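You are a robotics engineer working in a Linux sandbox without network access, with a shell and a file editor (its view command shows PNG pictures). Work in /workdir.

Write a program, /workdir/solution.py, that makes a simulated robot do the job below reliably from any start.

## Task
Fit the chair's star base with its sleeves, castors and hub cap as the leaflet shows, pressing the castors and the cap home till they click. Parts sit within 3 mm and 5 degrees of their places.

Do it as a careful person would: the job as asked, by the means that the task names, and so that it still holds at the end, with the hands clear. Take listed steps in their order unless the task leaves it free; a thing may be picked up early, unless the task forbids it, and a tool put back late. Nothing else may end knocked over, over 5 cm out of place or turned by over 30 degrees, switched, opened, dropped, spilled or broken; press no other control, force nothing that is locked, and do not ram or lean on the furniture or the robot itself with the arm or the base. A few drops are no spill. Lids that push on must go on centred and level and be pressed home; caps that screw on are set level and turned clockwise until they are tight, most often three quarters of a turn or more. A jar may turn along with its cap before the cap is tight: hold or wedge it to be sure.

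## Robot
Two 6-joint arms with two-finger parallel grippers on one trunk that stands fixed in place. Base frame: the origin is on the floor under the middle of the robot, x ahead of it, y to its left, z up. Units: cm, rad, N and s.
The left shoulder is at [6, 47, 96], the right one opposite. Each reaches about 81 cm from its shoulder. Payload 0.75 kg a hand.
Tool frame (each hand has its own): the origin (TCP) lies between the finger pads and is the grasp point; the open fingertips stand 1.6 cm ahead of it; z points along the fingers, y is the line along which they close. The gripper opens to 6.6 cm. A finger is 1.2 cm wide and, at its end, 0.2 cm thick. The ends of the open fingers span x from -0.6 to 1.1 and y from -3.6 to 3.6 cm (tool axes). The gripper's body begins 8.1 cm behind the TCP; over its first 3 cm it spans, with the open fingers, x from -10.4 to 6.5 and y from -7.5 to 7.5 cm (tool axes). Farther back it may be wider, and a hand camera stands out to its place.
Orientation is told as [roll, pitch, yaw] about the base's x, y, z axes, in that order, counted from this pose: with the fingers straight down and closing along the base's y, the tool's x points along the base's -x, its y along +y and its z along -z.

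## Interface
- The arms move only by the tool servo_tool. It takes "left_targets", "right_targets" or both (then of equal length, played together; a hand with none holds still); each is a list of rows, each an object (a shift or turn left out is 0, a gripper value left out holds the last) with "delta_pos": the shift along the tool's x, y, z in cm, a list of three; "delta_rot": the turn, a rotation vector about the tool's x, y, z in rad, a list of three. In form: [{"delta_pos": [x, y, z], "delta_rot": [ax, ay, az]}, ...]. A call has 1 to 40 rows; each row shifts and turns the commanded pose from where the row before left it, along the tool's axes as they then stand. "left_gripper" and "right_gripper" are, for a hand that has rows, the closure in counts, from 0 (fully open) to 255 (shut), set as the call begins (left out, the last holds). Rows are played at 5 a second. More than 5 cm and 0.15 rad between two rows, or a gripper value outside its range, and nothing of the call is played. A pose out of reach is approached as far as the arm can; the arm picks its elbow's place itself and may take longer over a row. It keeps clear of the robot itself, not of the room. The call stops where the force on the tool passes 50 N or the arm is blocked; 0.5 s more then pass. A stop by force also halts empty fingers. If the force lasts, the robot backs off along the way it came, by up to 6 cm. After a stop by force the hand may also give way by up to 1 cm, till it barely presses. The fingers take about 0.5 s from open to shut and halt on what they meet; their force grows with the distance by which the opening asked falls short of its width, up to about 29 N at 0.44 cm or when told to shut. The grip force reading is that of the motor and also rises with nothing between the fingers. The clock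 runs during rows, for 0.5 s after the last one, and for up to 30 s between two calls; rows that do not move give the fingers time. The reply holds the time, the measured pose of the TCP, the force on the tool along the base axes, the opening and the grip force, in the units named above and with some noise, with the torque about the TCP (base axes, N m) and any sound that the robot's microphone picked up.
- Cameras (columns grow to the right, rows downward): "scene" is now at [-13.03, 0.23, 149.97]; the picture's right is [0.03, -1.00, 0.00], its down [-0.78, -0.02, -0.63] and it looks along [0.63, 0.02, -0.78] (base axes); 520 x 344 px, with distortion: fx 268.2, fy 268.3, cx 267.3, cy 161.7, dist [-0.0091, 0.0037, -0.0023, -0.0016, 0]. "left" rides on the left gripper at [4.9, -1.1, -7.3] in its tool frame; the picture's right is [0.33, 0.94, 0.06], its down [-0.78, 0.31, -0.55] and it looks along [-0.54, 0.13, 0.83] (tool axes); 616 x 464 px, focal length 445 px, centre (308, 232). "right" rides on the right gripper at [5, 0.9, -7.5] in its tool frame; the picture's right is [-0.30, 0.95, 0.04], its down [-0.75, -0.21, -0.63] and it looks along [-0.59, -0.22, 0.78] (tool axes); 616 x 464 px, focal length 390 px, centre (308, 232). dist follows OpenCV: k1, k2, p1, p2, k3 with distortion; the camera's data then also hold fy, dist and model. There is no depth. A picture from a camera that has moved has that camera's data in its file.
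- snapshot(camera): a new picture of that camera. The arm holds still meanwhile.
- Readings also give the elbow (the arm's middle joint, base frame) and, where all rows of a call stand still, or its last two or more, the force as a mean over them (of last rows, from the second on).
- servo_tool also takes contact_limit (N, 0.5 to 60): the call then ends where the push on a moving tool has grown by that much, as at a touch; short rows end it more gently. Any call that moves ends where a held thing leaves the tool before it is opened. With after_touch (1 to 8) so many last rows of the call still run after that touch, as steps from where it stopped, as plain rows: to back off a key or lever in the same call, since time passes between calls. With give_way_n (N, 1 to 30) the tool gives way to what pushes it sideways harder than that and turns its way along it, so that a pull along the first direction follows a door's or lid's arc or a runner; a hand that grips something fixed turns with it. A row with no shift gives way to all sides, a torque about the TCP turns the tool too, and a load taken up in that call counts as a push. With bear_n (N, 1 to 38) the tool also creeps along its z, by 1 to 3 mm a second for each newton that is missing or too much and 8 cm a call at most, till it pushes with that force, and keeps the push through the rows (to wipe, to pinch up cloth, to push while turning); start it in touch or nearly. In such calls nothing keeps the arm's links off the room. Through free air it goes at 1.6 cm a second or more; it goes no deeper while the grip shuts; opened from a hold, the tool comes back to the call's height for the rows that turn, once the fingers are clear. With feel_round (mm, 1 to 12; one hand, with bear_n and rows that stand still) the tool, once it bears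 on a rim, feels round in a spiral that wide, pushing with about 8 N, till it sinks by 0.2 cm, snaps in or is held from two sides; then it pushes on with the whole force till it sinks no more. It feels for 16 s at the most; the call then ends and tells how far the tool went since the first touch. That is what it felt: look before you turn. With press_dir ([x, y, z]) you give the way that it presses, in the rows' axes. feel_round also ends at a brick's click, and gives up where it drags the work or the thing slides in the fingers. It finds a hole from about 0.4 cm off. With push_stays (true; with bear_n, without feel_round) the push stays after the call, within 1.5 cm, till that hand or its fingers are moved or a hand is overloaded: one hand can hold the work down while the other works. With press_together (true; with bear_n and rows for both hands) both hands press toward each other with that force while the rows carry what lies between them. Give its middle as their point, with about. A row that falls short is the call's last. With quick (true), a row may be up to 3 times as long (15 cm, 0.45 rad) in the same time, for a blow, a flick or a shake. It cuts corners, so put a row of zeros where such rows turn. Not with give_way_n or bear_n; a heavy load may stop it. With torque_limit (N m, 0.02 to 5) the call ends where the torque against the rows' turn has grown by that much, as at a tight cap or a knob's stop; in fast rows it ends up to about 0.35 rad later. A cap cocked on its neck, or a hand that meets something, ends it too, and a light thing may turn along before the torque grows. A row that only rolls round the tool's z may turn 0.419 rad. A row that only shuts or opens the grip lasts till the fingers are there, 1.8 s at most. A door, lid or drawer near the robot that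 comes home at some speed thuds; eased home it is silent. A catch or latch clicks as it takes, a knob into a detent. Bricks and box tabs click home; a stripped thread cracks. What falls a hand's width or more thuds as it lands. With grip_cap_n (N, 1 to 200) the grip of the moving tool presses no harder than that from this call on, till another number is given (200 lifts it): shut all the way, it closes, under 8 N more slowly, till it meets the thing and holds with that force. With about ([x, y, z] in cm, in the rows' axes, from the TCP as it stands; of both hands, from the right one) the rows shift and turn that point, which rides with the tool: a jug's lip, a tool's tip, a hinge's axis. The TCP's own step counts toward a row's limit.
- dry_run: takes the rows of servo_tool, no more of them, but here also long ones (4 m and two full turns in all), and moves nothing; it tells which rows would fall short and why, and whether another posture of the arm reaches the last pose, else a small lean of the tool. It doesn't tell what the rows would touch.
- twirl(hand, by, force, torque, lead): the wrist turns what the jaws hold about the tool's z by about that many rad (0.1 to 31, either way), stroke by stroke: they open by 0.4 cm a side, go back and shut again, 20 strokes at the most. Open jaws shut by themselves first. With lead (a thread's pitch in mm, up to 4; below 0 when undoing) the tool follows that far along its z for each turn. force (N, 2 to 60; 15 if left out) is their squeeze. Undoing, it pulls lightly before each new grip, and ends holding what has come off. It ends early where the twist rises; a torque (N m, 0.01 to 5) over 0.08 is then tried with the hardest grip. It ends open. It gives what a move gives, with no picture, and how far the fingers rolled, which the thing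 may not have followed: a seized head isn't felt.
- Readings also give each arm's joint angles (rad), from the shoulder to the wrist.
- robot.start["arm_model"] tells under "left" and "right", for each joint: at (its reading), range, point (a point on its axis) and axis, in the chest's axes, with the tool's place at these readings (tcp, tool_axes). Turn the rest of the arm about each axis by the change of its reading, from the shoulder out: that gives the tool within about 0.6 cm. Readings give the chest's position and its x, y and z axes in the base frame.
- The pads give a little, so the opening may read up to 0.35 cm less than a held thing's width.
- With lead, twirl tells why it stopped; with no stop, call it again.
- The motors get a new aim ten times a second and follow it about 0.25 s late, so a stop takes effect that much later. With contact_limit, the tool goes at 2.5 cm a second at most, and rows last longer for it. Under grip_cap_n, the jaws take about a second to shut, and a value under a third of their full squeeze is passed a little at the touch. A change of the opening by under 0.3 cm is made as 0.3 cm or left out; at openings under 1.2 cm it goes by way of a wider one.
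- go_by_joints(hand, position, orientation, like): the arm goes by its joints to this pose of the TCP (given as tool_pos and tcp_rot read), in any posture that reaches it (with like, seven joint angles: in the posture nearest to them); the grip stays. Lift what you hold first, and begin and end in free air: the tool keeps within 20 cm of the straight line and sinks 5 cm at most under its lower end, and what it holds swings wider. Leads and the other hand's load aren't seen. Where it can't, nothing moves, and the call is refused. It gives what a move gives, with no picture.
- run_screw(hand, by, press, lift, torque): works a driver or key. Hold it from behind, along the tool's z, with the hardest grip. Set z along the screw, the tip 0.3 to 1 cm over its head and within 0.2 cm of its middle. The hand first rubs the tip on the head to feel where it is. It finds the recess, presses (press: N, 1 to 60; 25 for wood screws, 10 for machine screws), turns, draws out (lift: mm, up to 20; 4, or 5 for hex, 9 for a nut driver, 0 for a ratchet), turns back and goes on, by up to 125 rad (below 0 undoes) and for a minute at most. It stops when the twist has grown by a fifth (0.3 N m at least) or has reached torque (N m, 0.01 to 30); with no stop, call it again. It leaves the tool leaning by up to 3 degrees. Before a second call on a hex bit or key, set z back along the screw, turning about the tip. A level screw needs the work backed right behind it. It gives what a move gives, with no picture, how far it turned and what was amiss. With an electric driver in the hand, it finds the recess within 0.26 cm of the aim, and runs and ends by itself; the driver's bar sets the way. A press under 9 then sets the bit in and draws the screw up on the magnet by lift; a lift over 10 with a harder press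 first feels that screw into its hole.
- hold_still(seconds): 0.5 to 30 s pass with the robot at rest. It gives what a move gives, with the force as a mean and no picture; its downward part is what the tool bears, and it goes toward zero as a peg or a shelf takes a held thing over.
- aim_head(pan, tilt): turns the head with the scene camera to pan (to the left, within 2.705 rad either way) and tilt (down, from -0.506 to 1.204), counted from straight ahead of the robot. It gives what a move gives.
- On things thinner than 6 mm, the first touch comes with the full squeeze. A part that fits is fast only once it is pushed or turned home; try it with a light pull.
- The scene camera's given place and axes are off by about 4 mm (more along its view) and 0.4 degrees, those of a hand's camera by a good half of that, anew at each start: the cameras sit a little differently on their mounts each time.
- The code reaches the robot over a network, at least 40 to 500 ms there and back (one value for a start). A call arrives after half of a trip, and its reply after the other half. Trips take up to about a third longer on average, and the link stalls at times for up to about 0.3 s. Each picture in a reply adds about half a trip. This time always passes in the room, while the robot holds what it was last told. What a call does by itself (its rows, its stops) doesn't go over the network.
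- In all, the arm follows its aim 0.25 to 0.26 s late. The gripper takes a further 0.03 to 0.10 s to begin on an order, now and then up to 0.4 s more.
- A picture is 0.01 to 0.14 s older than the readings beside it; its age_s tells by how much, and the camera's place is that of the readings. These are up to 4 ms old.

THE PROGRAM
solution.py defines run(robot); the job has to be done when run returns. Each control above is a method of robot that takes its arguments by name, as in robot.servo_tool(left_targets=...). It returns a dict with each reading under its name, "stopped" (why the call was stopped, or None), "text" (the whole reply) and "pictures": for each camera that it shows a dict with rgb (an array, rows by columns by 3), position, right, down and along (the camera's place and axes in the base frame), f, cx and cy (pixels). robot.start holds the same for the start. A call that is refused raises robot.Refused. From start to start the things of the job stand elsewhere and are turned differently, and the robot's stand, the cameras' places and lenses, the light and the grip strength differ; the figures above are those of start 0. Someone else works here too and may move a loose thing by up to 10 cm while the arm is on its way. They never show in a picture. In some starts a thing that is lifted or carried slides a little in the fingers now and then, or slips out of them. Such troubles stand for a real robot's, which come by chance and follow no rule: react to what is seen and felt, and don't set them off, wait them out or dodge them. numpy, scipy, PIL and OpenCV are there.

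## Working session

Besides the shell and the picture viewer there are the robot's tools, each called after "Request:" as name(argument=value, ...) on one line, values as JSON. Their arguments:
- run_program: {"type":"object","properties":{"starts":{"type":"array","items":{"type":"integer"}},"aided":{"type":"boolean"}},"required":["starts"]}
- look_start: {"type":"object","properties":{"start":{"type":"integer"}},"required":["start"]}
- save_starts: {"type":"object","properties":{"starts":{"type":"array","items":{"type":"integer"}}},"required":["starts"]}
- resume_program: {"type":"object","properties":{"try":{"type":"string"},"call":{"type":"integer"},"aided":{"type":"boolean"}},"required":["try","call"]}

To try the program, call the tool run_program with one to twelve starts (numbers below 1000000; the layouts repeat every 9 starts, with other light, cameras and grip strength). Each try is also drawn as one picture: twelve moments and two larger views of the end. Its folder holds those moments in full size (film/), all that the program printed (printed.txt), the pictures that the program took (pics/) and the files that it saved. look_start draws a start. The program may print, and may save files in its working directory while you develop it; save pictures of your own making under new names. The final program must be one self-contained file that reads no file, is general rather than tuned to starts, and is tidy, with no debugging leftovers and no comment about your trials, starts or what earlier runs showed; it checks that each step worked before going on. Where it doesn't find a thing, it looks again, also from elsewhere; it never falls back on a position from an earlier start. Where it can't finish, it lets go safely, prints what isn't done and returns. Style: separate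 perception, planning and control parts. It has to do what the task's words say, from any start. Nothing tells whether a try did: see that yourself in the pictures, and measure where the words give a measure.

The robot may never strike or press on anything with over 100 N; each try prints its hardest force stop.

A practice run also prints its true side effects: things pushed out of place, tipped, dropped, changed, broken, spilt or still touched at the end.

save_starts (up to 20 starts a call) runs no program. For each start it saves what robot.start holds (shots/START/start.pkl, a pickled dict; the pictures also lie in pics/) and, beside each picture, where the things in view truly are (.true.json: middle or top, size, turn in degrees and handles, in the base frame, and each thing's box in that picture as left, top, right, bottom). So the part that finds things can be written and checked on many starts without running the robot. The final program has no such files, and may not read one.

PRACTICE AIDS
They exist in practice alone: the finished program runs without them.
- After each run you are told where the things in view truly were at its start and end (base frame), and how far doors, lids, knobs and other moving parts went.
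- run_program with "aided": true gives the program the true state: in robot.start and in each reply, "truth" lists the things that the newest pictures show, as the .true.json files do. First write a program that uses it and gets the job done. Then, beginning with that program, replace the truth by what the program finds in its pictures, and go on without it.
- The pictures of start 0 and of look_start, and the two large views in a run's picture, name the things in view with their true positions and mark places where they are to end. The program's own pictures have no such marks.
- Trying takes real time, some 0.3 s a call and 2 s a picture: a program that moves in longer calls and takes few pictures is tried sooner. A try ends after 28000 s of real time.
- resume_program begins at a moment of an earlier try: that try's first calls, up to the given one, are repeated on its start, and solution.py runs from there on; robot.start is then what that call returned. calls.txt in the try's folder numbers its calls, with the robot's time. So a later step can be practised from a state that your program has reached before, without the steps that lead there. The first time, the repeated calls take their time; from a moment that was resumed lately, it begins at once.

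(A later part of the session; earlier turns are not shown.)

```bash
cd /workdir && ls runs | tail -20 && wc -l src/*.py && cat src/80_job.py
```

```text
018_start117
019_start1
019_start2
019_start3
019_start4
019_start5
019_start6
019_start7
019_start8
020_start118
020_start119
020_start120
020_start121
020_start122
020_start123
020_start28
020_start9
021_start105
021_start118
021_start122
  173 src/10_geometry.py
  189 src/20_shapes.py
  218 src/30_vision.py
  267 src/35_belief.py
  242 src/50_planning.py
  174 src/60_control.py
  107 src/70_scout.py
  292 src/80_job.py
 1662 total
# ======================================================================================
# The job: fitting the parts
# ======================================================================================

class Setback(Trouble):
    """An attempt did not work, and another may."""


class Fitter:
    """Fits the parts to the base."""

    def __init__(self, robot):
        self.rig = Rig(robot)
        self.world, self.planner, self.scout = self.rig.world, self.rig.planner, Scout(self.rig)
        self.undone = [leg_seat(kind, leg).name for kind in (SLEEVE, CASTOR) for leg in range(5)] + [HUB_SEAT.name]
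        self.near_leg, self.working_pose = 0, None

    def assemble(self):
        self.get_bearings()
        self.fit_all_legs(SLEEVE)
        self.fit_all_legs(CASTOR)
        self.fit(self.hand_for(CAP), HUB_SEAT)

    def get_bearings(self):
        self.scout.find_base()
        for side in SIDES:
            self.scout.calibrate(side)
            self.rig.park(side)
        self.scout.find_parts((SLEEVE, CAP, CASTOR))
        for holder, kind in ((RACK, SLEEVE), (BLOCK, CASTOR)):
            self.scout.find_holder(holder, self.world.loose(kind))
        for side in SIDES:
            self.rig.park(side)
        self.working_pose = self.planner.working_pose()

    def loose(self, kind):
        if not self.world.loose(kind):
            self.scout.find_parts([kind])
        if not self.world.loose(kind):
            raise Trouble(f"no loose {kind.name} can be found")
        return self.world.loose(kind)

    def hand_for(self, kind):
        return self.planner.hand_for(self.loose(kind)[0])

    def fit_all_legs(self, kind):
        """Serve the leg on the hand's own side, and bring the next one there; the last is served in front."""
        side = self.hand_for(kind)
        way, first = -outward(side), self.near_leg
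        for number in range(5):
            if 0 < number < 4:
                self.turn_base(way)
                self.rig.park(next(other for other in SIDES if other != side))
            self.fit(side, leg_seat(kind, first + way * (1 - number)))
        self.rig.park(side)

    # Turning the base

    def turn_base(self, way):
        """Turn the base on by one leg, anticlockwise if way is 1, with a hand on each of two legs."""
        world = self.world
        legs = {"left": self.near_leg - (way > 0), "right": self.near_leg + (way < 0)}
        self.near_leg -= way
        goal = self.working_pose @ turn(z=-self.near_leg * LEG_STEP)
        for _ in range(5):
            self.drag_base(legs, goal)
            miss = step_between(goal, world.local(world.base))
            if np.hypot(*miss[:2]) < 3.5 and abs(miss[5]) < 0.16:
                return
        raise Trouble("the base does not turn")

    def drag_base(self, legs, goal):
        rig, world, planner, base = self.rig, self.world, self.planner, self.world.base

        def course():
            return [world.where(base)] + line(world.where(base), shift(z=world.table) @ goal, 1.0, 0.1)

        def stand_off(side):
            tool = world.where(base) @ holds[side]
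            return planner.stand_off(side, tool[:3, 3], tool)

        holds = {side: planner.turning_hold(side, leg, course()) for side, leg in legs.items()}
        for side in SIDES:
            rig.travel(side, stand_off(side), gap=OPEN_GAP)
            self.scout.check_base(side)
        for side in SIDES:
            rig.glide(side, shift(z=3.5) @ world.where(base) @ holds[side])
            rig.glide(side, world.where(base) @ holds[side])
        rig.play({side: [] for side in SIDES}, rest=4, gap=0.0)
        if all(self.holds(side, LEG_WIDTH) for side in SIDES):
            rig.follow({side: [frame @ holds[side] for frame in course()] for side in SIDES}, rest=0)
            frame = np.mean([rig.tool(side) @ inverse(holds[side]) for side in SIDES], axis=0)
            world.put(base, None, shift(*frame[:2, 3]) @ turn(z=heading(frame[:, 0])), [1.5, 1.5, 0, 0, 0, 0.07])
        rig.play({side: [] for side in SIDES}, rest=3, gap=OPEN_GAP)
        for side in SIDES:
            rig.lift(side, 4.5)
        for side in SIDES:
            rig.glide(side, stand_off(side), 2.0)
            self.scout.check_base(side)

    # Fitting one part

    def fit(self, side, seat):
        for _ in range(8):
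            try:
                part, grasp = self.take(side, seat)
                if grasp.stopover is not None:
                    self.set_down(side, part, grasp.stopover)
                    continue
                self.insert(side, part, seat, grasp.yaw)
                self.undone.remove(seat.name)
                return
            except Setback as setback:
                print(f"{seat.name}: {setback}; trying again")
        raise Trouble(f"the {seat.name} does not go on")

    def lose(self, side, part, places, reason):
        """Look for a part that is not where it should be, round some places."""
        self.world.forget(part)
        self.rig.lift(side, 3, gap=OPEN_GAP)
        self.scout.search(side, part.kind, places)
        return Setback(reason)

    def holds(self, side, width):
        return abs(self.rig.arms[side].gap - self.world.size * width) < 0.45

    def check_loose(self, side, part):
        """See where a loose part lies; give the picture."""
        view = self.rig.look(side)
        self.world.belief.widen(part, LOOSE)
        if not self.world.see(part, view):
            raise self.lose(side, part, [self.world.middle(part)], "the part is not where it was")
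        return view

    def approach(self, side, seat):
        """Choose a part for a seat and how to take it, after a close look from the side that the hand will come from."""
        rig, world, planner = self.rig, self.world, self.planner
        approaches = planner.approaches(side, seat)
        part = planner.next_part(side, self.loose(seat.kind), approaches)
        for looks in range(4):
            grasp = planner.grasp(side, part, approaches)
            if grasp.cost > HOPELESS:
                raise Trouble(f"the {side} hand cannot get at a {part.kind.name}")
            tool = world.where(part) @ grasp.hold
            if looks and twist(rig.tool(side), tool) < 0.7:
                break
            rig.travel(side, planner.stand_off(side, world.middle(part), tool), gap=OPEN_GAP)
            view = self.check_loose(side, part)
            if part.kind is CASTOR:
                world.find_collar(part, view)
        else:
            raise Setback("it is not clear how the part lies")
        return part, grasp

    def take(self, side, seat):
        """Pick up a part for a seat."""
        rig, world = self.rig, self.world
        part, grasp = self.approach(side, seat)
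        part.width = grasp.width
        rig.glide(side, shift(z=3.3) @ world.where(part) @ grasp.hold)
        for _ in range(3):
            self.check_loose(side, part)
            tool = world.where(part) @ grasp.hold
            if (np.abs(step_between(tool, rig.tool(side))[:3]) < [0.25, 0.3, 0.2]).all():
                break
            rig.glide(side, tool, gap=self.planner.opening(part.width))
        part.origin, local = world.where(part), inverse(rig.tool(side)) @ world.where(part)
        rig.grip(side, 0.0, rest=4)
        if not self.holds(side, part.width):
            self.let_go(side, part)
            raise self.lose(side, part, [world.middle(part)], "the fingers missed the part")
        local[1, 3] -= moved(local @ grasp.hold, PAD)[1]
        world.put(part, side, local, [0.1, 0.08, 0.1, 0.02, 0.03, 0.02])
        rig.lift(side, 4)
        return part, grasp

    def let_go(self, side, part):
        self.rig.grip(side, self.planner.opening(part.width), rest=3)

    def check_held(self, side, part, view=None):
        """See where the part sits in the fingers; give the picture."""
        if not self.holds(side, part.width):
            places = line(self.rig.tool(side), part.origin, 20.0, np.pi)
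            raise self.lose(side, part, [self.rig.tool(side)[:3, 3]] + [place[:3, 3] for place in places],
                            "the part slipped out of the fingers")
        view = view or self.rig.look(side)
        for doubt in (IN_HAND, 3 * IN_HAND):
            self.world.belief.widen(part, doubt)
            if self.world.see(part, view, 0.55):
                break
        return view

    def height_over(self, part, seat):
        return self.world.where(part, self.rig.joints())[2, 3] - self.planner.seat_point(seat)[2]

    def insert(self, side, part, seat, yaw):
        """Carry the held part to its seat, put it in, press it home and let go."""
        rig, world, planner, kind = self.rig, self.world, self.planner, seat.kind
        foot, clicks = world.size * kind.foot, rig.clicks

        def at(height):
            return planner.placing(part, planner.seat_point(seat) + [0, 0, height], yaw)

        self.check_held(side, part)
        lookout = planner.facing(side, planner.seat_point(seat), (-4 * outward(side), -8, 19), at(0))
        lookout[2, 3] = max(lookout[2, 3], at(foot + 4)[2, 3])
        rig.travel(side, planner.within_reach(side, lookout if kind is CASTOR or lean(at(0)) < 2.7 else at(foot + 5)))
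        for _ in range(3):
            self.check_held(side, part, self.scout.check_base(side))
            rig.glide(side, at(foot + 3.5), 1.5)
            rig.glide(side, at(foot + 1.8))
            world.see(world.base, self.check_held(side, part))
            for _ in range(3):
                rig.glide(side, at(foot + 0.6), 0.35)
                tip = moved(world.where(part, rig.joints()), [0, 0, -foot])
                if apart(tip, planner.seat_point(seat)) < 0.12:
                    break
            rig.glide(side, at(max(foot - 1.0, 0.2)), 0.25)
            self.check_held(side, part)
            if self.height_over(part, seat) < foot - 0.3:
                break
            rig.glide(side, at(foot + 3.5))
        else:
            self.set_down(side, part, part.origin)
            raise Setback("the part does not enter its seat")
        if kind is CASTOR:
            self.press(side, at(0), clicks)
        else:
            rig.glide(side, at(0.2), 0.3)
        self.let_go(side, part)
        self.make_sure(side, part, seat, clicks)

    def press(self, side, tool, clicks, forces=(6, 14, 22, 30, 38)):
        """Push down ever harder at a pose till there is a click or the fingers slip past it; then ease off."""
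        rig = self.rig
        for force in forces:
            path = line(rig.tool(side), tool, 0.3) if force == forces[0] else [tool] * 3
            reply = rig.follow({side: path}, push=force)
            if rig.clicks > clicks or reply["stopped"] or rig.tool(side)[2, 3] < tool[2, 3] - 1.0:
                break
        rig.ease_off(side, tool)
        self.world.belief.widen(self.world.base, ON_TABLE * force / 12)

    def make_sure(self, side, part, seat, clicks):
        """Look whether a part that was let go is home, and bear down on it if it is not."""
        rig, world, planner, kind = self.rig, self.world, self.planner, seat.kind
        tool, local = rig.tool(side), inverse(world.where(world.base)) @ world.where(part, rig.joints())
        home = pose(world.sized(seat.point)) @ turn(z=heading(local[:, 0]))
        for _ in range(3):
            world.put(part, world.base, home, [0.1, 0.1, 0.4, 0.03, 0.03, 0.08])
            rig.lift(side, 4)
            rig.glide(side, planner.stand_off(side, world.middle(part), tool), 2.0, gap=OPEN_GAP)
            clicked = kind.clicks and rig.clicks > clicks
            if not self.scout.inspect(side, part) and not clicked:
                raise self.lose(side, part, planner.seat_point(seat), "the part is not in its seat")
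            local = world.local(part)
            misfit = max(np.linalg.norm(local[:3, 3] - home[:3, 3]) / 0.22, lean(local) / 0.07)
            if clicked == kind.clicks and misfit < 1 + clicked:
                return
            tool = planner.bearing_pose(side, part, world.where(world.base) @ home)
            rig.glide(side, shift(z=local[2, 3] - home[2, 3] + 1.2) @ tool, gap=2 * world.size * kind.crown[1])
            self.press(side, tool, clicks, (6, 14, 22, 30, 38, 44) if kind.clicks else (8, 20))
        raise Trouble(f"the {seat.name} does not go home")

    def set_down(self, side, part, frame):
        """Lay a held part down at a pose."""
        rig, world = self.rig, self.world
        rig.lift(side, 3)
        rig.travel(side, self.planner.within_reach(side, shift(z=4) @ frame @ inverse(world.local(part))))
        self.check_held(side, part)
        rig.glide(side, shift(z=0.1) @ frame @ inverse(world.local(part)), 0.3)
        self.let_go(side, part)
        world.put(part, None, shift(z=-world.table) @ frame, world.SHIFTED)
        rig.lift(side, 4)

    def stand_clear(self):
        for side in SIDES:
            for part in self.world.carried(side):
                self.set_down(side, part, part.origin)
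            self.rig.lift(side, 3)
        for side in SIDES:
            self.rig.park(side)


def run(robot):
    fitter = Fitter(robot)
    for stage in (fitter.assemble, fitter.stand_clear):
        try:
            stage()
        except Trouble as trouble:
            print(f"Stopped: {trouble}.")
    print("Not done: " + ", ".join(fitter.undone) if fitter.undone else "All parts are fitted.")
```

```bash
cd /workdir && cat src/50_planning.py
```

```text
# ======================================================================================
# Planning
# ======================================================================================

REACH = 58.3          # from shoulder to wrist, with some bend left in the elbow
HEADROOM = 13.5       # above the table, clear of a base that has its castors
ROBOT_FRONT = 21.0    # the robot's platform ends here

AMPLE = 2.0           # more room than this is no better
DETOUR = 2.0          # the cost of laying a part down to take it anew
HOPELESS = 8.0        # the cost from which a grasp is not tried

Seat = namedtuple("Seat", "kind name point")  # the point is in the base's frame
# The hold is the tool in the part's frame.  The hand goes on to the seat with a yaw, or else to a stopover.
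Grasp = namedtuple("Grasp", "cost hold width yaw stopover", defaults=(None,) * 4)


def leg_seat(kind, leg):
    height = SOCKET_TOP + BEVEL + SLEEVE_TOP * (kind is CASTOR)
    return Seat(kind, f"{kind.name} of leg {leg % 5 + 1}", moved(turn(z=leg * LEG_STEP), [LEG_LENGTH, 0, height]))


HUB_SEAT = Seat(CAP, "hub cap", np.array([0, 0, HUB_TOP]))


def outward(side):
    return 1 if side == "left" else -1


def cheapest(grasps):
    return min(grasps, key=lambda grasp: grasp.cost, default=Grasp(np.inf))


@lru_cache
def hand_points(gap):
    """Points on the fingers as they begin to close, the camera and the gripper's body, in the tool's frame."""
    fingers = [(x, side * (gap / 2 + y), FINGERTIP[2] - back) for back in (0, 1, 2, 3.5, 5, 7) for side in (1, -1)
               for x in (-0.36 * back, 0.55, 1.1 + 0.18 * back) for y in (-0.8, -0.3, 0.2 + 0.42 * back)]
    camera = product((4.0, 6.5), (-3, 0, 3), (-6.5,))
    body = product(np.linspace(-10.4, 6.5, 8), np.linspace(-7.5, 7.5, 9), (-8.1, -11.1))
    return np.array([*fingers, *camera, *body])


class Planner:
    """Chooses poses and paths for the hands from what is known of the world."""

    def __init__(self, world):
        self.world = world

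    def bearing(self, side, point):
        return heading(point - self.world.linkages[side].shoulder)

    def stretch(self, side, tool):
        return np.linalg.norm(self.world.linkages[side].wrist(tool))

    def seat_point(self, seat):
        return moved(self.world.where(self.world.base), self.world.sized(seat.point))

    def opening(self, width):
        return min(round(self.world.size * width + 2.0, 1), OPEN_GAP)

    def parking(self, side):
        return hand_pose([28, 42 * outward(side), self.world.table + 28])

    def within_reach(self, side, tool):
        """The pose, drawn toward the shoulder if it is too far from it."""
        wrist = self.world.linkages[side].wrist(tool)
        excess = max(np.hypot(*wrist[:2]) - np.sqrt(REACH**2 - wrist[2]**2), 0)
        return shift(*(-excess * unit(wrist[:2]))) @ tool

    def room_at(self, points, obstacles):
        """About how far some points keep from obstacles."""
        size, room = self.world.size, AMPLE
        for kind, back in obstacles:
            theirs = moved(back, points) / size
            theirs = theirs[np.linalg.norm(theirs - kind.middle, axis=1) < kind.radius + 1.3 * kind.foot + AMPLE]
            if len(theirs):
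                room = min(room, *(size * piece.distance(theirs) for piece in solids(kind.shape)))
        return room

    def room(self, tool, gap, obstacles):
        """About how far the hand keeps from the table, the robot's platform and obstacles."""
        world, points = self.world, moved(tool, hand_points(gap))
        platform = np.maximum(points[:, 0] - ROBOT_FRONT, points[:, 2] - world.linkages["left"].shoulder[2] + 12.5)
        return min(points[:, 2].min() - world.table, platform.min(), self.room_at(points, obstacles))

    def facing(self, side, target, sight, tool):
        """A tool's pose, shifted so that the target lies at a point of its camera's frame."""
        return self.within_reach(side, pose(target - moved(tool @ self.world.mount(side), sight)) @ tool)

    def viewpoint(self, side, target, distance, swing=0.0, tilt=0.0):
        tool = hand_pose(target, self.bearing(side, target) + swing, tilt)
        return self.facing(side, target, (0, 0, distance), tool)

    def stand_off(self, side, target, tool, sight=(0, 0, 18)):
        """A pose from which to look at a target, with a free way between it and the air above a working pose."""
        above, lowest = shift(z=4) @ tool, self.facing(side, target, sight, tool)
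        obstacles = self.world.obstacles()
        wanted = min(self.room(above, OPEN_GAP, obstacles), 1.5)
        for height in range(12):
            end = self.within_reach(side, shift(z=height) @ lowest)
            if all(self.room(stage, OPEN_GAP, obstacles) >= wanted for stage in line(above, end, 2.0)):
                break
        return end

    def route(self, side, start, goal):
        """Up, across and down, so that the fingers and what they hold pass over all that is on the table."""
        world, linkage = self.world, self.world.linkages[side]
        ends = [FINGERTIP] + [moved(world.local(part), [0, 0, -part.kind.foot]) for part in world.carried(side)]
        level = world.table + HEADROOM + np.linalg.norm(ends, axis=1).max()
        first, second = (self.within_reach(side, shift(z=max(level - end[2, 3], 0)) @ end) for end in (start, goal))
        joints = linkage.solve(first), linkage.solve(second)
        count = len(line(first, second)) + 1
        across = [self.within_reach(side, pose(position, linkage.forward(q)[:3, :3])) for position, q in
                  zip(np.linspace(first[:3, 3], second[:3, 3], count), np.linspace(*joints, count))]
        return line(start, first, 2.0) + across[1:] + line(second, goal, 2.0)

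    def awkwardness(self, side, tool, gap, obstacles):
        """A cost for working at a pose: infinite if the arm cannot, high where the hand has little room."""
        if tool[2, 2] > -0.55 or abs(tool[2, 1]) > 0.5:
            return np.inf
        linkage = self.world.linkages[side]
        q, stretch = linkage.solve(tool), max(self.stretch(side, tool), self.stretch(side, shift(z=4) @ tool))
        leeway = min((q - linkage.limits[:, 0]).min(), (linkage.limits[:, 1] - q).min(), q[4] - 0.1, 2.0 - abs(q[3]))
        if stretch > REACH or leeway < 0.15:
            return np.inf
        room = self.room(tool, gap, obstacles)
        return (2 * max(0.5 - room, 0) + 8 * max(0.15 - room, 0) + 2 * abs(tool[2, 1])
                + 0.1 * abs(q[5]) + 0.1 * abs(q[3]) + 0.08 * max(stretch + 2 - REACH, 0))

    def hold(self, grip, tilt):
        return scaled(grip.frame, self.world.size) @ hand_pose((0, 0, 0), 0.0, tilt) @ pose(-PAD)

    def approaches(self, side, seat):
        """For each tilt of the hand: the cost of bringing a part to a seat, and the best yaw for it."""
        kind, point, obstacles = seat.kind, self.seat_point(seat), self.world.obstacles()
        grip, yaws = kind.grips[0], self.bearing(side, point) + np.arange(-3, 4) * 0.35

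        def cost(tilt, yaw):
            tool = pose(point + [0, 0, 0.8]) @ turn(z=yaw) @ self.hold(grip, tilt)
            return self.awkwardness(side, tool, self.opening(grip.width), obstacles) + abs(tilt - kind.tilt)

        return {tilt: min((cost(tilt, yaw), yaw) for yaw in yaws) for tilt in np.arange(0.1, 0.91, 0.05)}

    def grasps(self, side, kind, frame, approaches, obstacles):
        """The ways to take a part from a pose and bring it straight home."""
        return [Grasp(cost + grip.cost + self.awkwardness(side, frame @ hold, self.opening(grip.width), obstacles),
                      hold, grip.width, yaw)
                for grip in kind.grips if lean(grip.frame) < 0.01
                for tilt, (cost, yaw) in approaches.items() for hold in [self.hold(grip, tilt)]]

    def stopovers(self, kind, obstacles):
        """Poses in which a part can be laid on the table between the base's legs."""
        world, points = self.world, np.vstack([piece.corners[::6] for piece in kind.shape])
        places = [moved(world.where(world.base) @ turn(z=(leg + 0.5) * LEG_STEP), [radius, 0, 0])
                  for leg in range(5) for radius in (19, 24)]
        frames = [pose(place) @ scaled(fall, world.size) for place in places for fall in kind.falls]
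        return [frame for frame in frames if self.room_at(moved(frame, points), obstacles) >= AMPLE]

    def grasp(self, side, part, approaches):
        """How to hold a part so that the hand can bring it home, or else lay it down in a handier way."""
        kind, frame, obstacles = part.kind, self.world.where(part), self.world.obstacles(part)
        options = self.grasps(side, kind, frame, approaches, obstacles)
        if cheapest(options).cost < DETOUR:
            return cheapest(options)

        def effort(tool, width):
            return self.awkwardness(side, tool, self.opening(width), obstacles) + 0.5 * (np.pi - lean(tool))

        pickups = [Grasp(grip.cost + effort(frame @ hold, grip.width), hold, grip.width)
                   for grip in kind.grips for tilt in np.arange(0, 2 * np.pi, 0.15) for hold in [self.hold(grip, tilt)]]
        pickups = sorted(pickups, key=lambda pickup: pickup.cost)[:12]
        for stopover in self.stopovers(kind, obstacles):
            first = cheapest(pickup._replace(cost=pickup.cost + effort(stopover @ pickup.hold, pickup.width))
                             for pickup in pickups)
            if first.cost < HOPELESS:
                second = cheapest(self.grasps(side, kind, stopover, approaches, obstacles))
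                options.append(first._replace(cost=first.cost + second.cost + 0.5, stopover=stopover))
        return cheapest(options)

    def next_part(self, side, parts, approaches):
        """The nearest part, unless another is much easier to take."""
        shoulder = self.world.linkages[side].shoulder
        parts, costs = sorted(parts, key=lambda part: apart(self.world.middle(part), shoulder)), []
        for part in parts:
            costs.append(self.grasp(side, part, approaches).cost)
            if costs[-1] < DETOUR:
                break
        return parts[np.argmin(costs)]

    def bearing_pose(self, side, part, home):
        """The tool whose fingertips bear on a part from above when that is home."""
        kind, obstacles = part.kind, self.world.obstacles(part)
        crown = home @ pose(self.world.sized(kind.crown) * [1, 0, 1])
        tools = [crown @ pose(rotation=self.hold(grip, tilt)[:3, :3]) @ pose(-FINGER_CORNER)
                 for grip in kind.grips if not grip.cost for tilt in np.arange(0.1, 0.91, 0.05)]
        return min(tools, key=lambda tool: self.awkwardness(side, tool, 2 * kind.crown[1], obstacles) - lean(tool))

    def placing(self, part, point, yaw):
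        """The tool's pose at which the part that it holds stands upright at a point."""
        local = self.world.local(part)
        up = local[:3, 2]
        across = unit(np.array([0, 1, 0]) - up * up[1])
        return pose(point) @ turn(z=yaw) @ inverse(pose(local[:3, 3], np.c_[np.cross(across, up), across, up]))

    def hand_for(self, part):
        return "left" if self.world.middle(part)[1] > self.world.middle(self.world.base)[1] else "right"

    def leg_hold(self, leg, tilt):
        """The tool that grips a leg just behind its socket, in the base's frame."""
        return turn(z=leg * LEG_STEP) @ hand_pose(self.world.sized(LEG_GRIP), np.pi, tilt) @ pose(-FINGERTIP)

    def working_pose(self):
        """Where on the table the base, its first leg toward the robot, is easiest to reach; close to where it lies."""
        world, hub = self.world, self.world.middle(self.world.base)
        others = [world.middle(thing) for thing in world.carried(None) if thing is not world.base]
        room = min([BASE.radius * world.size + 7.5] + [apart(hub, other) for other in others])
        holds = [("left", -1), ("left", 0), ("right", 0), ("right", 1)]
        shoulders = [world.linkages[self.hand_for(cap)].shoulder for cap in world.loose(CAP)]

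        def strain(frame):
            stretches = [self.stretch(side, frame @ self.leg_hold(leg, 0.45)) for side, leg in holds]
            stretches += [apart(frame[:3, 3], shoulder) - 10 for shoulder in shoulders]
            return np.logaddexp.reduce(stretches + [52]) + 0.2 * apart(frame[:3, 3], hub) + abs(frame[1, 0])

        places = [hub + [x, y, 0] for x, y in product(range(-4, 1), range(-9, 10))]
        frames = [pose(place) @ turn(z=np.pi + bias) for place in places for bias in np.linspace(-0.3, 0.3, 13)
                  if all(apart(place, other) >= room for other in others)]
        return shift(z=-world.table) @ min(frames, key=strain)

    def turning_hold(self, side, leg, course):
        """The hold on a leg that a hand can keep while the base runs through a course."""
        obstacles = self.world.obstacles(self.world.base)

        def strain(tilt):
            tools = [frame @ self.leg_hold(leg, tilt) for frame in course[::2] + course[-1:]]
            return (min(max(self.awkwardness(side, tool, OPEN_GAP, obstacles) for tool in tools), 10) + tilt
                    + max(max(self.stretch(side, tool) for tool in tools) - REACH, 0))

        return self.leg_hold(leg, min(np.arange(0.1, 0.8, 0.05), key=strain))
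```

```bash
cd /workdir && cat src/35_belief.py src/70_scout.py
```

```text
# ======================================================================================
# Perception: what is known of the robot's errors and the things' poses
# ======================================================================================

class Belief:
    """A Kalman filter over named groups of numbers."""

    def __init__(self):
        self.mean, self.cov, self.slots = np.zeros(0), np.zeros((0, 0)), {}

    def __getitem__(self, name):
        return self.mean[self.slots[name]]

    def reset(self, name, spread, mean=0.0):
        """Start a group afresh, unrelated to the others."""
        if name not in self.slots:
            self.slots[name] = np.arange(len(spread)) + len(self.mean)
            self.mean, self.cov = np.pad(self.mean, (0, len(spread))), np.pad(self.cov, (0, len(spread)))
        self.fade(name, 0.0, spread)
        self.mean[self.slots[name]] = mean

    def widen(self, name, spread):
        self.cov[self.slots[name], self.slots[name]] += np.square(spread)

    def fade(self, name, kept, spread):
        """Let a group drift back toward zero mean and its full spread."""
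        slot = self.slots[name]
        self.mean[slot] *= kept
        self.cov[slot] *= kept
        self.cov[:, slot] *= kept
        self.widen(name, np.sqrt(1 - kept**2) * np.asarray(spread))

    def linearise(self, function, names):
        """A pose that depends on some groups, and its rates of change with all numbers."""
        value, rates = function(), np.zeros((6, len(self.mean)))
        for index in np.concatenate([self.slots[name] for name in names]):
            self.mean[index] += 1e-5
            rates[:, index] = step_between(value, function()) / 1e-5
            self.mean[index] -= 1e-5
        return value, rates

    def absorb(self, rates, doubt, found):
        """Take in a match that was made under the given doubt."""
        gain = self.cov @ rates.T @ np.linalg.inv(doubt)
        self.mean += gain @ found.step
        self.cov -= gain @ (doubt - np.linalg.inv(np.linalg.inv(doubt) + found.information)) @ gain.T
        self.cov = (self.cov + self.cov.T) / 2


class Thing:
    """The base, a holder or a part.  Its carrier is None (the table), a hand's side or the base."""

    def __init__(self, kind):
        self.kind, self.carrier, self.anchor = kind, None, np.eye(4)
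        self.origin, self.width = None, None  # where a hand took it from, and its width between the fingers


class World:
    """The true poses of the tools, cameras and things, as far as the pictures have shown them."""

    OFFSETS = [0.02, 0.02, 0.025, 0.045, 0.045, 0.06, 0.015]  # each joint's zero, and the shoulder's sag
    WOBBLE = [0.0008, 0.001, 0.0012, 0.0015, 0.0015, 0.002]   # play that changes with the posture
    MOUNT = [0.2, 0.2, 0.3, 0.003, 0.003, 0.003]
    SAG = 0.01
    SHIFTED = [0.3, 0.3, 0.3, 0.05, 0.05, 0.05]               # doubts about a part's pose
    FALLEN = [0.8, 0.8, 0.6, 0.08, 0.08, 0.15]

    def __init__(self, start, linkages):
        self.linkages, self.belief = linkages, Belief()
        self.base, self.things = Thing(BASE), []
        self.mounts = {side: inverse(read_pose(start, side)) @ camera_pose(start["pictures"][side]) for side in SIDES}
        self.belief.reset("size", [0.035], 1.0)
        self.belief.reset("table", [1.5], linkages["left"].shoulder[2] - 22.0)
        self.belief.reset("scene", [0.4, 0.4, 0.8, 0.007, 0.007, 0.007])
        for side in SIDES:
            self.belief.reset(("offsets", side), self.OFFSETS)
            self.belief.reset(("wobble", side), self.WOBBLE)
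            self.belief.reset(("mount", side), self.MOUNT)

    @property
    def size(self):
        """The parts' size against their nominal one."""
        return self.belief["size"][0]

    @property
    def table(self):
        return self.belief["table"][0]

    def sized(self, point):
        return self.size * np.array(point, float)

    def joint_errors(self, side, q):
        """True joint angles less the ones that are read."""
        offsets = self.belief["offsets", side]
        errors = offsets[:6] + self.belief["wobble", side]
        errors[1] += (self.SAG + offsets[6]) * self.linkages[side].overhang(q)
        return errors

    def tool(self, side, q):
        return self.linkages[side].forward(q + self.joint_errors(side, q))

    def note_motion(self, side, change):
        self.belief.fade(("wobble", side), 0.98 * np.exp(-np.abs(change).max() / 0.4), self.WOBBLE)
        self.belief.widen(("offsets", side), np.full(7, 0.0006 * np.sqrt(np.abs(change).max())))

    def mount(self, side):
        return self.mounts[side] @ nudge(self.belief["mount", side])

    def camera(self, view):
        if view.camera == "scene":
            return view.told @ nudge(self.belief["scene"])
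        return self.tool(view.camera, view.joints[view.camera]) @ self.mount(view.camera)

    def carrier_pose(self, carrier, joints=None):
        if carrier is None:
            return shift(z=self.table)
        return self.tool(carrier, joints[carrier]) if carrier in SIDES else self.where(carrier)

    def local(self, thing):
        """A thing's pose on its carrier."""
        step = self.belief[thing]
        middle = pose(thing.anchor[:3, 3] + step[:3], (turn(*step[3:]) @ thing.anchor)[:3, :3])
        return middle @ pose(-self.sized(thing.kind.middle))

    def where(self, thing, joints=None):
        return self.carrier_pose(thing.carrier, joints) @ self.local(thing)

    def middle(self, thing):
        return moved(self.where(thing), self.sized(thing.kind.middle))

    def carried(self, carrier):
        return [thing for thing in self.things if thing.carrier == carrier]

    def loose(self, kind):
        return [thing for thing in self.carried(None) if thing.kind is kind]

    def missing(self, kind):
        return kind.count - sum(thing.kind is kind for thing in self.things)

    def put(self, thing, carrier, local, spread):
        """Set a thing's pose on a carrier; the spread is about its middle, in the carrier's axes."""
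        thing.carrier, thing.anchor = carrier, local @ pose(self.sized(thing.kind.middle))
        self.belief.reset(thing, spread)
        if thing not in self.things:
            self.things.append(thing)

    def forget(self, thing):
        self.things.remove(thing)

    def nominal(self, frame):
        """A pose in the camera's frame, scaled so that a part of nominal size looks the same."""
        return scaled(frame, 1 / self.size)

    def seen_at(self, thing, view):
        return self.nominal(inverse(self.camera(view)) @ self.where(thing, view.joints))

    def screens(self, view, thing):
        """What may hide a thing in a view."""
        screens = [(other.kind.shape, self.seen_at(other, view)) for other in self.things if other is not thing]
        for side in SIDES:
            tool = inverse(self.camera(view)) @ self.tool(side, view.joints[side])
            screens.append((fingers_shape(view.gaps[side] / self.size), self.nominal(tool)))
        return screens

    def beyond_fingers(self, view):
        if view.camera == "scene":
            return view
        return view.without(fingers_shape(view.gaps[view.camera]), inverse(self.mount(view.camera)))

    def see_fingers(self, view):
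        """Correct a hand camera's place on its hand by the fingers' outline."""
        frame, rates = self.belief.linearise(lambda: inverse(self.mount(view.camera)), [("mount", view.camera)])
        doubt = rates @ self.belief.cov @ rates.T + np.diag([0.03, 0.03, 0.05, 1e-3, 1e-3, 1e-3])**2
        found = match(view, fingers_shape(view.gaps[view.camera]), frame, doubt)
        if found.support > 0.5:
            self.belief.absorb(rates, doubt, found)
        return found.support > 0.5

    def compare(self, thing, view):
        """Fit a thing to a picture near its believed pose.  Gives what the belief needs to absorb the match."""
        names = ["size", "table", "scene", thing] + [thing.carrier] * isinstance(thing.carrier, Thing)
        names += product(("offsets", "wobble", "mount"), {view.camera, thing.carrier} & set(SIDES))
        frame, rates = self.belief.linearise(lambda: self.seen_at(thing, view), names)
        doubt = rates @ self.belief.cov @ rates.T + np.diag([0.012] * 3 + [0.01 / thing.kind.radius] * 3)**2
        free = view if thing.carrier == view.camera else self.beyond_fingers(view)
        return rates, doubt, match(free, thing.kind.shape, frame, doubt, self.screens(view, thing))

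    def see(self, thing, view, enough=0.6):
        """Look for a thing where it is believed to be; if it is there, correct the belief."""
        rates, doubt, found = self.compare(thing, view)
        if found.support < enough or found.count < 35:
            return False
        self.belief.absorb(rates, doubt, found)
        return True

    def find_collar(self, castor, view):
        """A castor's wheels look alike however they are turned: take the way in which its collar and stem show."""
        free, screens = self.beyond_fingers(view), self.screens(view, castor)
        local, seen = self.local(castor), self.seen_at(castor, view)

        def evidence(way):
            frame, stem = seen @ way, moved(local @ way, [0, 0, -CASTOR.foot])
            outline = outline_of(free, COLLAR if lean(local @ way) < 0.3 else COLLAR_AND_STEM, frame, screens, 2.0)
            length = 2.0 * len(outline.points) * frame[2, 3] / view.focal[0]
            shown = length and length * (likeness(free, outline, moved(frame, outline.points), 2.0) - 0.25)
            return shown - 5 * max(-0.5 - stem[2], 0) - 0.15 * max(stem[2] + 1 - moved(local, AXLE)[2], 0)

        best = max((pose(AXLE) @ turn(z=flip) @ turn(y=swing) @ pose(-AXLE)
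                    for flip in (0, np.pi) for swing in np.arange(0, 2 * np.pi, 0.05)), key=evidence)
        if evidence(best) > evidence(pose()) + 0.6:
            self.put(castor, None, local @ scaled(best, self.size), self.SHIFTED)

    def sightings(self, kind, view, rests, centre, radius):
        """Places near a point where a picture may show a thing of this kind, each with a few poses on the table."""
        ground = shift(centre[0], centre[1])
        seen = self.nominal(inverse(self.camera(view)) @ shift(z=self.table) @ ground)
        return [[ground @ scaled(frame, self.size) for frame in place]
                for place in likely_poses(self.beyond_fingers(view), kind, rests, seen, radius)]

    def discover_base(self, view, centre, radius):
        """Search a picture for the base.  Its legs keep their numbers; the first starts out toward the robot."""
        first_leg = heading(self.where(self.base)[:, 0]) if self.base in self.things else np.pi
        for frame, *_ in self.sightings(BASE, view, BASE.rests, centre, radius)[:1]:
            legs_on = np.rint(wrapped(first_leg - heading(frame[:, 0])) / LEG_STEP)
            self.put(self.base, None, frame @ turn(z=legs_on * LEG_STEP), [2, 2, 0, 0, 0, 0.04])
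            return self.see(self.base, view, 0.5)
        return False

    def discover(self, kind, view, centre, radius, fallen):
        """Search a picture for things of a kind that are not known yet, and that may have fallen."""
        rests, spread = kind.rests, [0.8, 0.8, 0.5 * bool(kind.foot), 0.01, 0.01, 0.12]
        if fallen and kind.falls:
            rests = rests + [shift(z=level) @ fall for level in (0, kind.holder_top) for fall in kind.falls]
            spread = self.FALLEN

        def support(frame):
            self.put(thing, None, frame, spread)
            found = self.compare(thing, view)[-1]
            return found.support * found.count / (found.count + 20)

        for place in self.sightings(kind, view, rests, centre, radius)[:10]:
            if not self.missing(kind):
                break
            thing = Thing(kind)
            self.put(thing, None, place[0], spread)
            if not self.is_double(thing, view):
                self.put(thing, None, max(place, key=support), spread)
                if kind is CASTOR and self.see(thing, view):
                    self.find_collar(thing, view)
                if self.see(thing, view, 0.75) and not self.is_double(thing, view):
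                    continue
            self.forget(thing)

    def is_double(self, thing, view):
        """Whether another thing of its kind is known on the line of sight to a thing."""
        eye = self.camera(view)[:3, 3]
        sight = unit(self.middle(thing) - eye)
        return any(np.linalg.norm(np.cross(sight, self.middle(other) - eye)) < 0.8 * thing.kind.radius
                   for other in self.things
                   if other is not thing and other.kind is thing.kind and other.carrier not in SIDES)

    def obstacles(self, ignored=None):
        """The things that no hand holds, each as its kind and the pose that leads into its frame."""
        return [(thing.kind, inverse(self.where(thing)))
                for thing in self.things if thing is not ignored and thing.carrier not in SIDES]


# ======================================================================================
# The job: looking round
# ======================================================================================

IN_HAND = np.array([0.3, 0.03, 0.3, 0.01, 0.1, 0.01])  # how far a part may slide between the fingers
LOOSE = np.array([0.15, 0.15, 0.05, 0, 0, 0.02])       # how far a loose part may shift unnoticed
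ON_TABLE = np.array([0.15, 0.15, 0, 0, 0, 0.006])      # how far the base may creep while it is worked on


class Scout:
    """Takes the cameras to where they can find the base and the parts."""

    def __init__(self, rig):
        self.rig, self.world, self.planner = rig, rig.world, rig.planner

    def view_from(self, side, tool, **options):
        self.rig.travel(side, tool, **options)
        return self.rig.look(side)

    def overviews(self, centre):
        """Pictures of the table, from elsewhere each time."""
        yield self.rig.look("scene")
        if "head pan, tilt" in self.rig.robot.start:
            for pan, tilt in ((0.0, 0.85), (0.35, 0.75), (-0.35, 0.75)):
                self.rig.call("aim_head", pan=pan, tilt=tilt)
                yield self.rig.look("scene")
        for side in SIDES:
            view = self.view_from(side, self.planner.viewpoint(side, centre, 50))
            self.rig.park(side)
            yield view

    def find_base(self):
        for side in SIDES:
            self.rig.park(side)
        centre = np.array([58.0, 0.0, self.world.table])
        if not any(self.world.discover_base(view, centre, 32) for view in self.overviews(centre)):
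            raise Trouble("the base is nowhere to be seen")

    def check_base(self, side):
        """Look where the base lies, and give the picture.  If it has gone, find it and follow it with the hand."""
        world, base = self.world, self.world.base
        stance = inverse(world.where(base)) @ self.rig.tool(side)
        for height in (None, 0, 6):
            if height is not None:
                self.find_base()
                self.rig.travel(side, self.planner.within_reach(side, shift(z=height) @ world.where(base) @ stance))
            view = self.rig.look(side)
            world.belief.widen(base, ON_TABLE)
            if world.see(base, view):
                return view
        raise Trouble(f"the {side} camera does not find the base")

    def inspect(self, side, part):
        """Whether a part is on the base, as seen from here or else from two other sides."""
        for swing in (None, 0.6, -0.6):
            if swing is not None:
                self.rig.travel(side, self.planner.viewpoint(side, self.world.middle(part), 25, swing))
            if self.world.see(part, self.check_base(side)):
                return True
        return False

    def calibrate(self, side):
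        """Learn an arm's errors by looking at its fingers, and at the base from several postures."""
        hub = self.world.middle(self.world.base)
        seen = 0
        for aside, distance, swing, tilt in ((0, 42, 0, 0), (0.5, 32, -0.5, 0.15), (-0.5, 30, 0.55, 0.2),
                                             (0.2, 26, 0.1, 0.35), (-0.3, 38, -0.3, 0), (0.3, 38, 0.4, 0)):
            target = moved(pose(hub) @ turn(z=self.planner.bearing(side, hub) + aside), [-10, 0, LEG_TOP])
            view = self.view_from(side, self.planner.viewpoint(side, target, distance, swing, tilt), gap=OPEN_GAP)
            self.world.see_fingers(view)
            seen += self.world.see(self.world.base, view, 0.7)
            if seen == 4:
                return
        if seen < 2:
            raise Trouble(f"the {side} camera does not find the base")

    def glance(self, side, kinds, place, swing, fallen):
        world, target = self.world, np.array([place[0], place[1], self.world.table + 3])
        view = self.view_from(side, self.planner.viewpoint(side, target, 33, swing), gap=OPEN_GAP)
        for thing in world.carried(None):
            world.see(thing, view, 0.75)
        for kind in kinds:
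            world.discover(kind, view, target, 18, fallen)

    def search(self, side, kind, places):
        """Look at places on the table, from up to three sides, till no part of a kind is missing."""
        for swing, place in product((0.0, 0.7, -0.7), places):
            if self.world.missing(kind):
                self.glance(side, [kind], place, swing, True)

    def find_parts(self, kinds):
        """Search the table on both sides of the base, from near to far."""
        hub = self.world.middle(self.world.base)
        for swing, lane, side, ahead in product((0.0, 0.6, -0.6), (38, 52), SIDES, (41, 58)):
            wanted = [kind for kind in kinds if self.world.missing(kind)]
            if wanted:
                self.glance(side, wanted, (ahead, hub[1] + lane * outward(side)), swing, swing != 0)

    def find_holder(self, holder, parts):
        """Look for the rack or the block round the parts that it holds."""
        for swing in (0.0, 0.6, -0.6):
            if parts and self.world.missing(holder):
                side, centre = self.planner.hand_for(parts[0]), np.mean([self.world.middle(part) for part in parts], 0)
                view = self.view_from(side, self.planner.viewpoint(side, centre, 42, swing, -0.3))
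                self.world.discover(holder, view, centre, 5, False)
```

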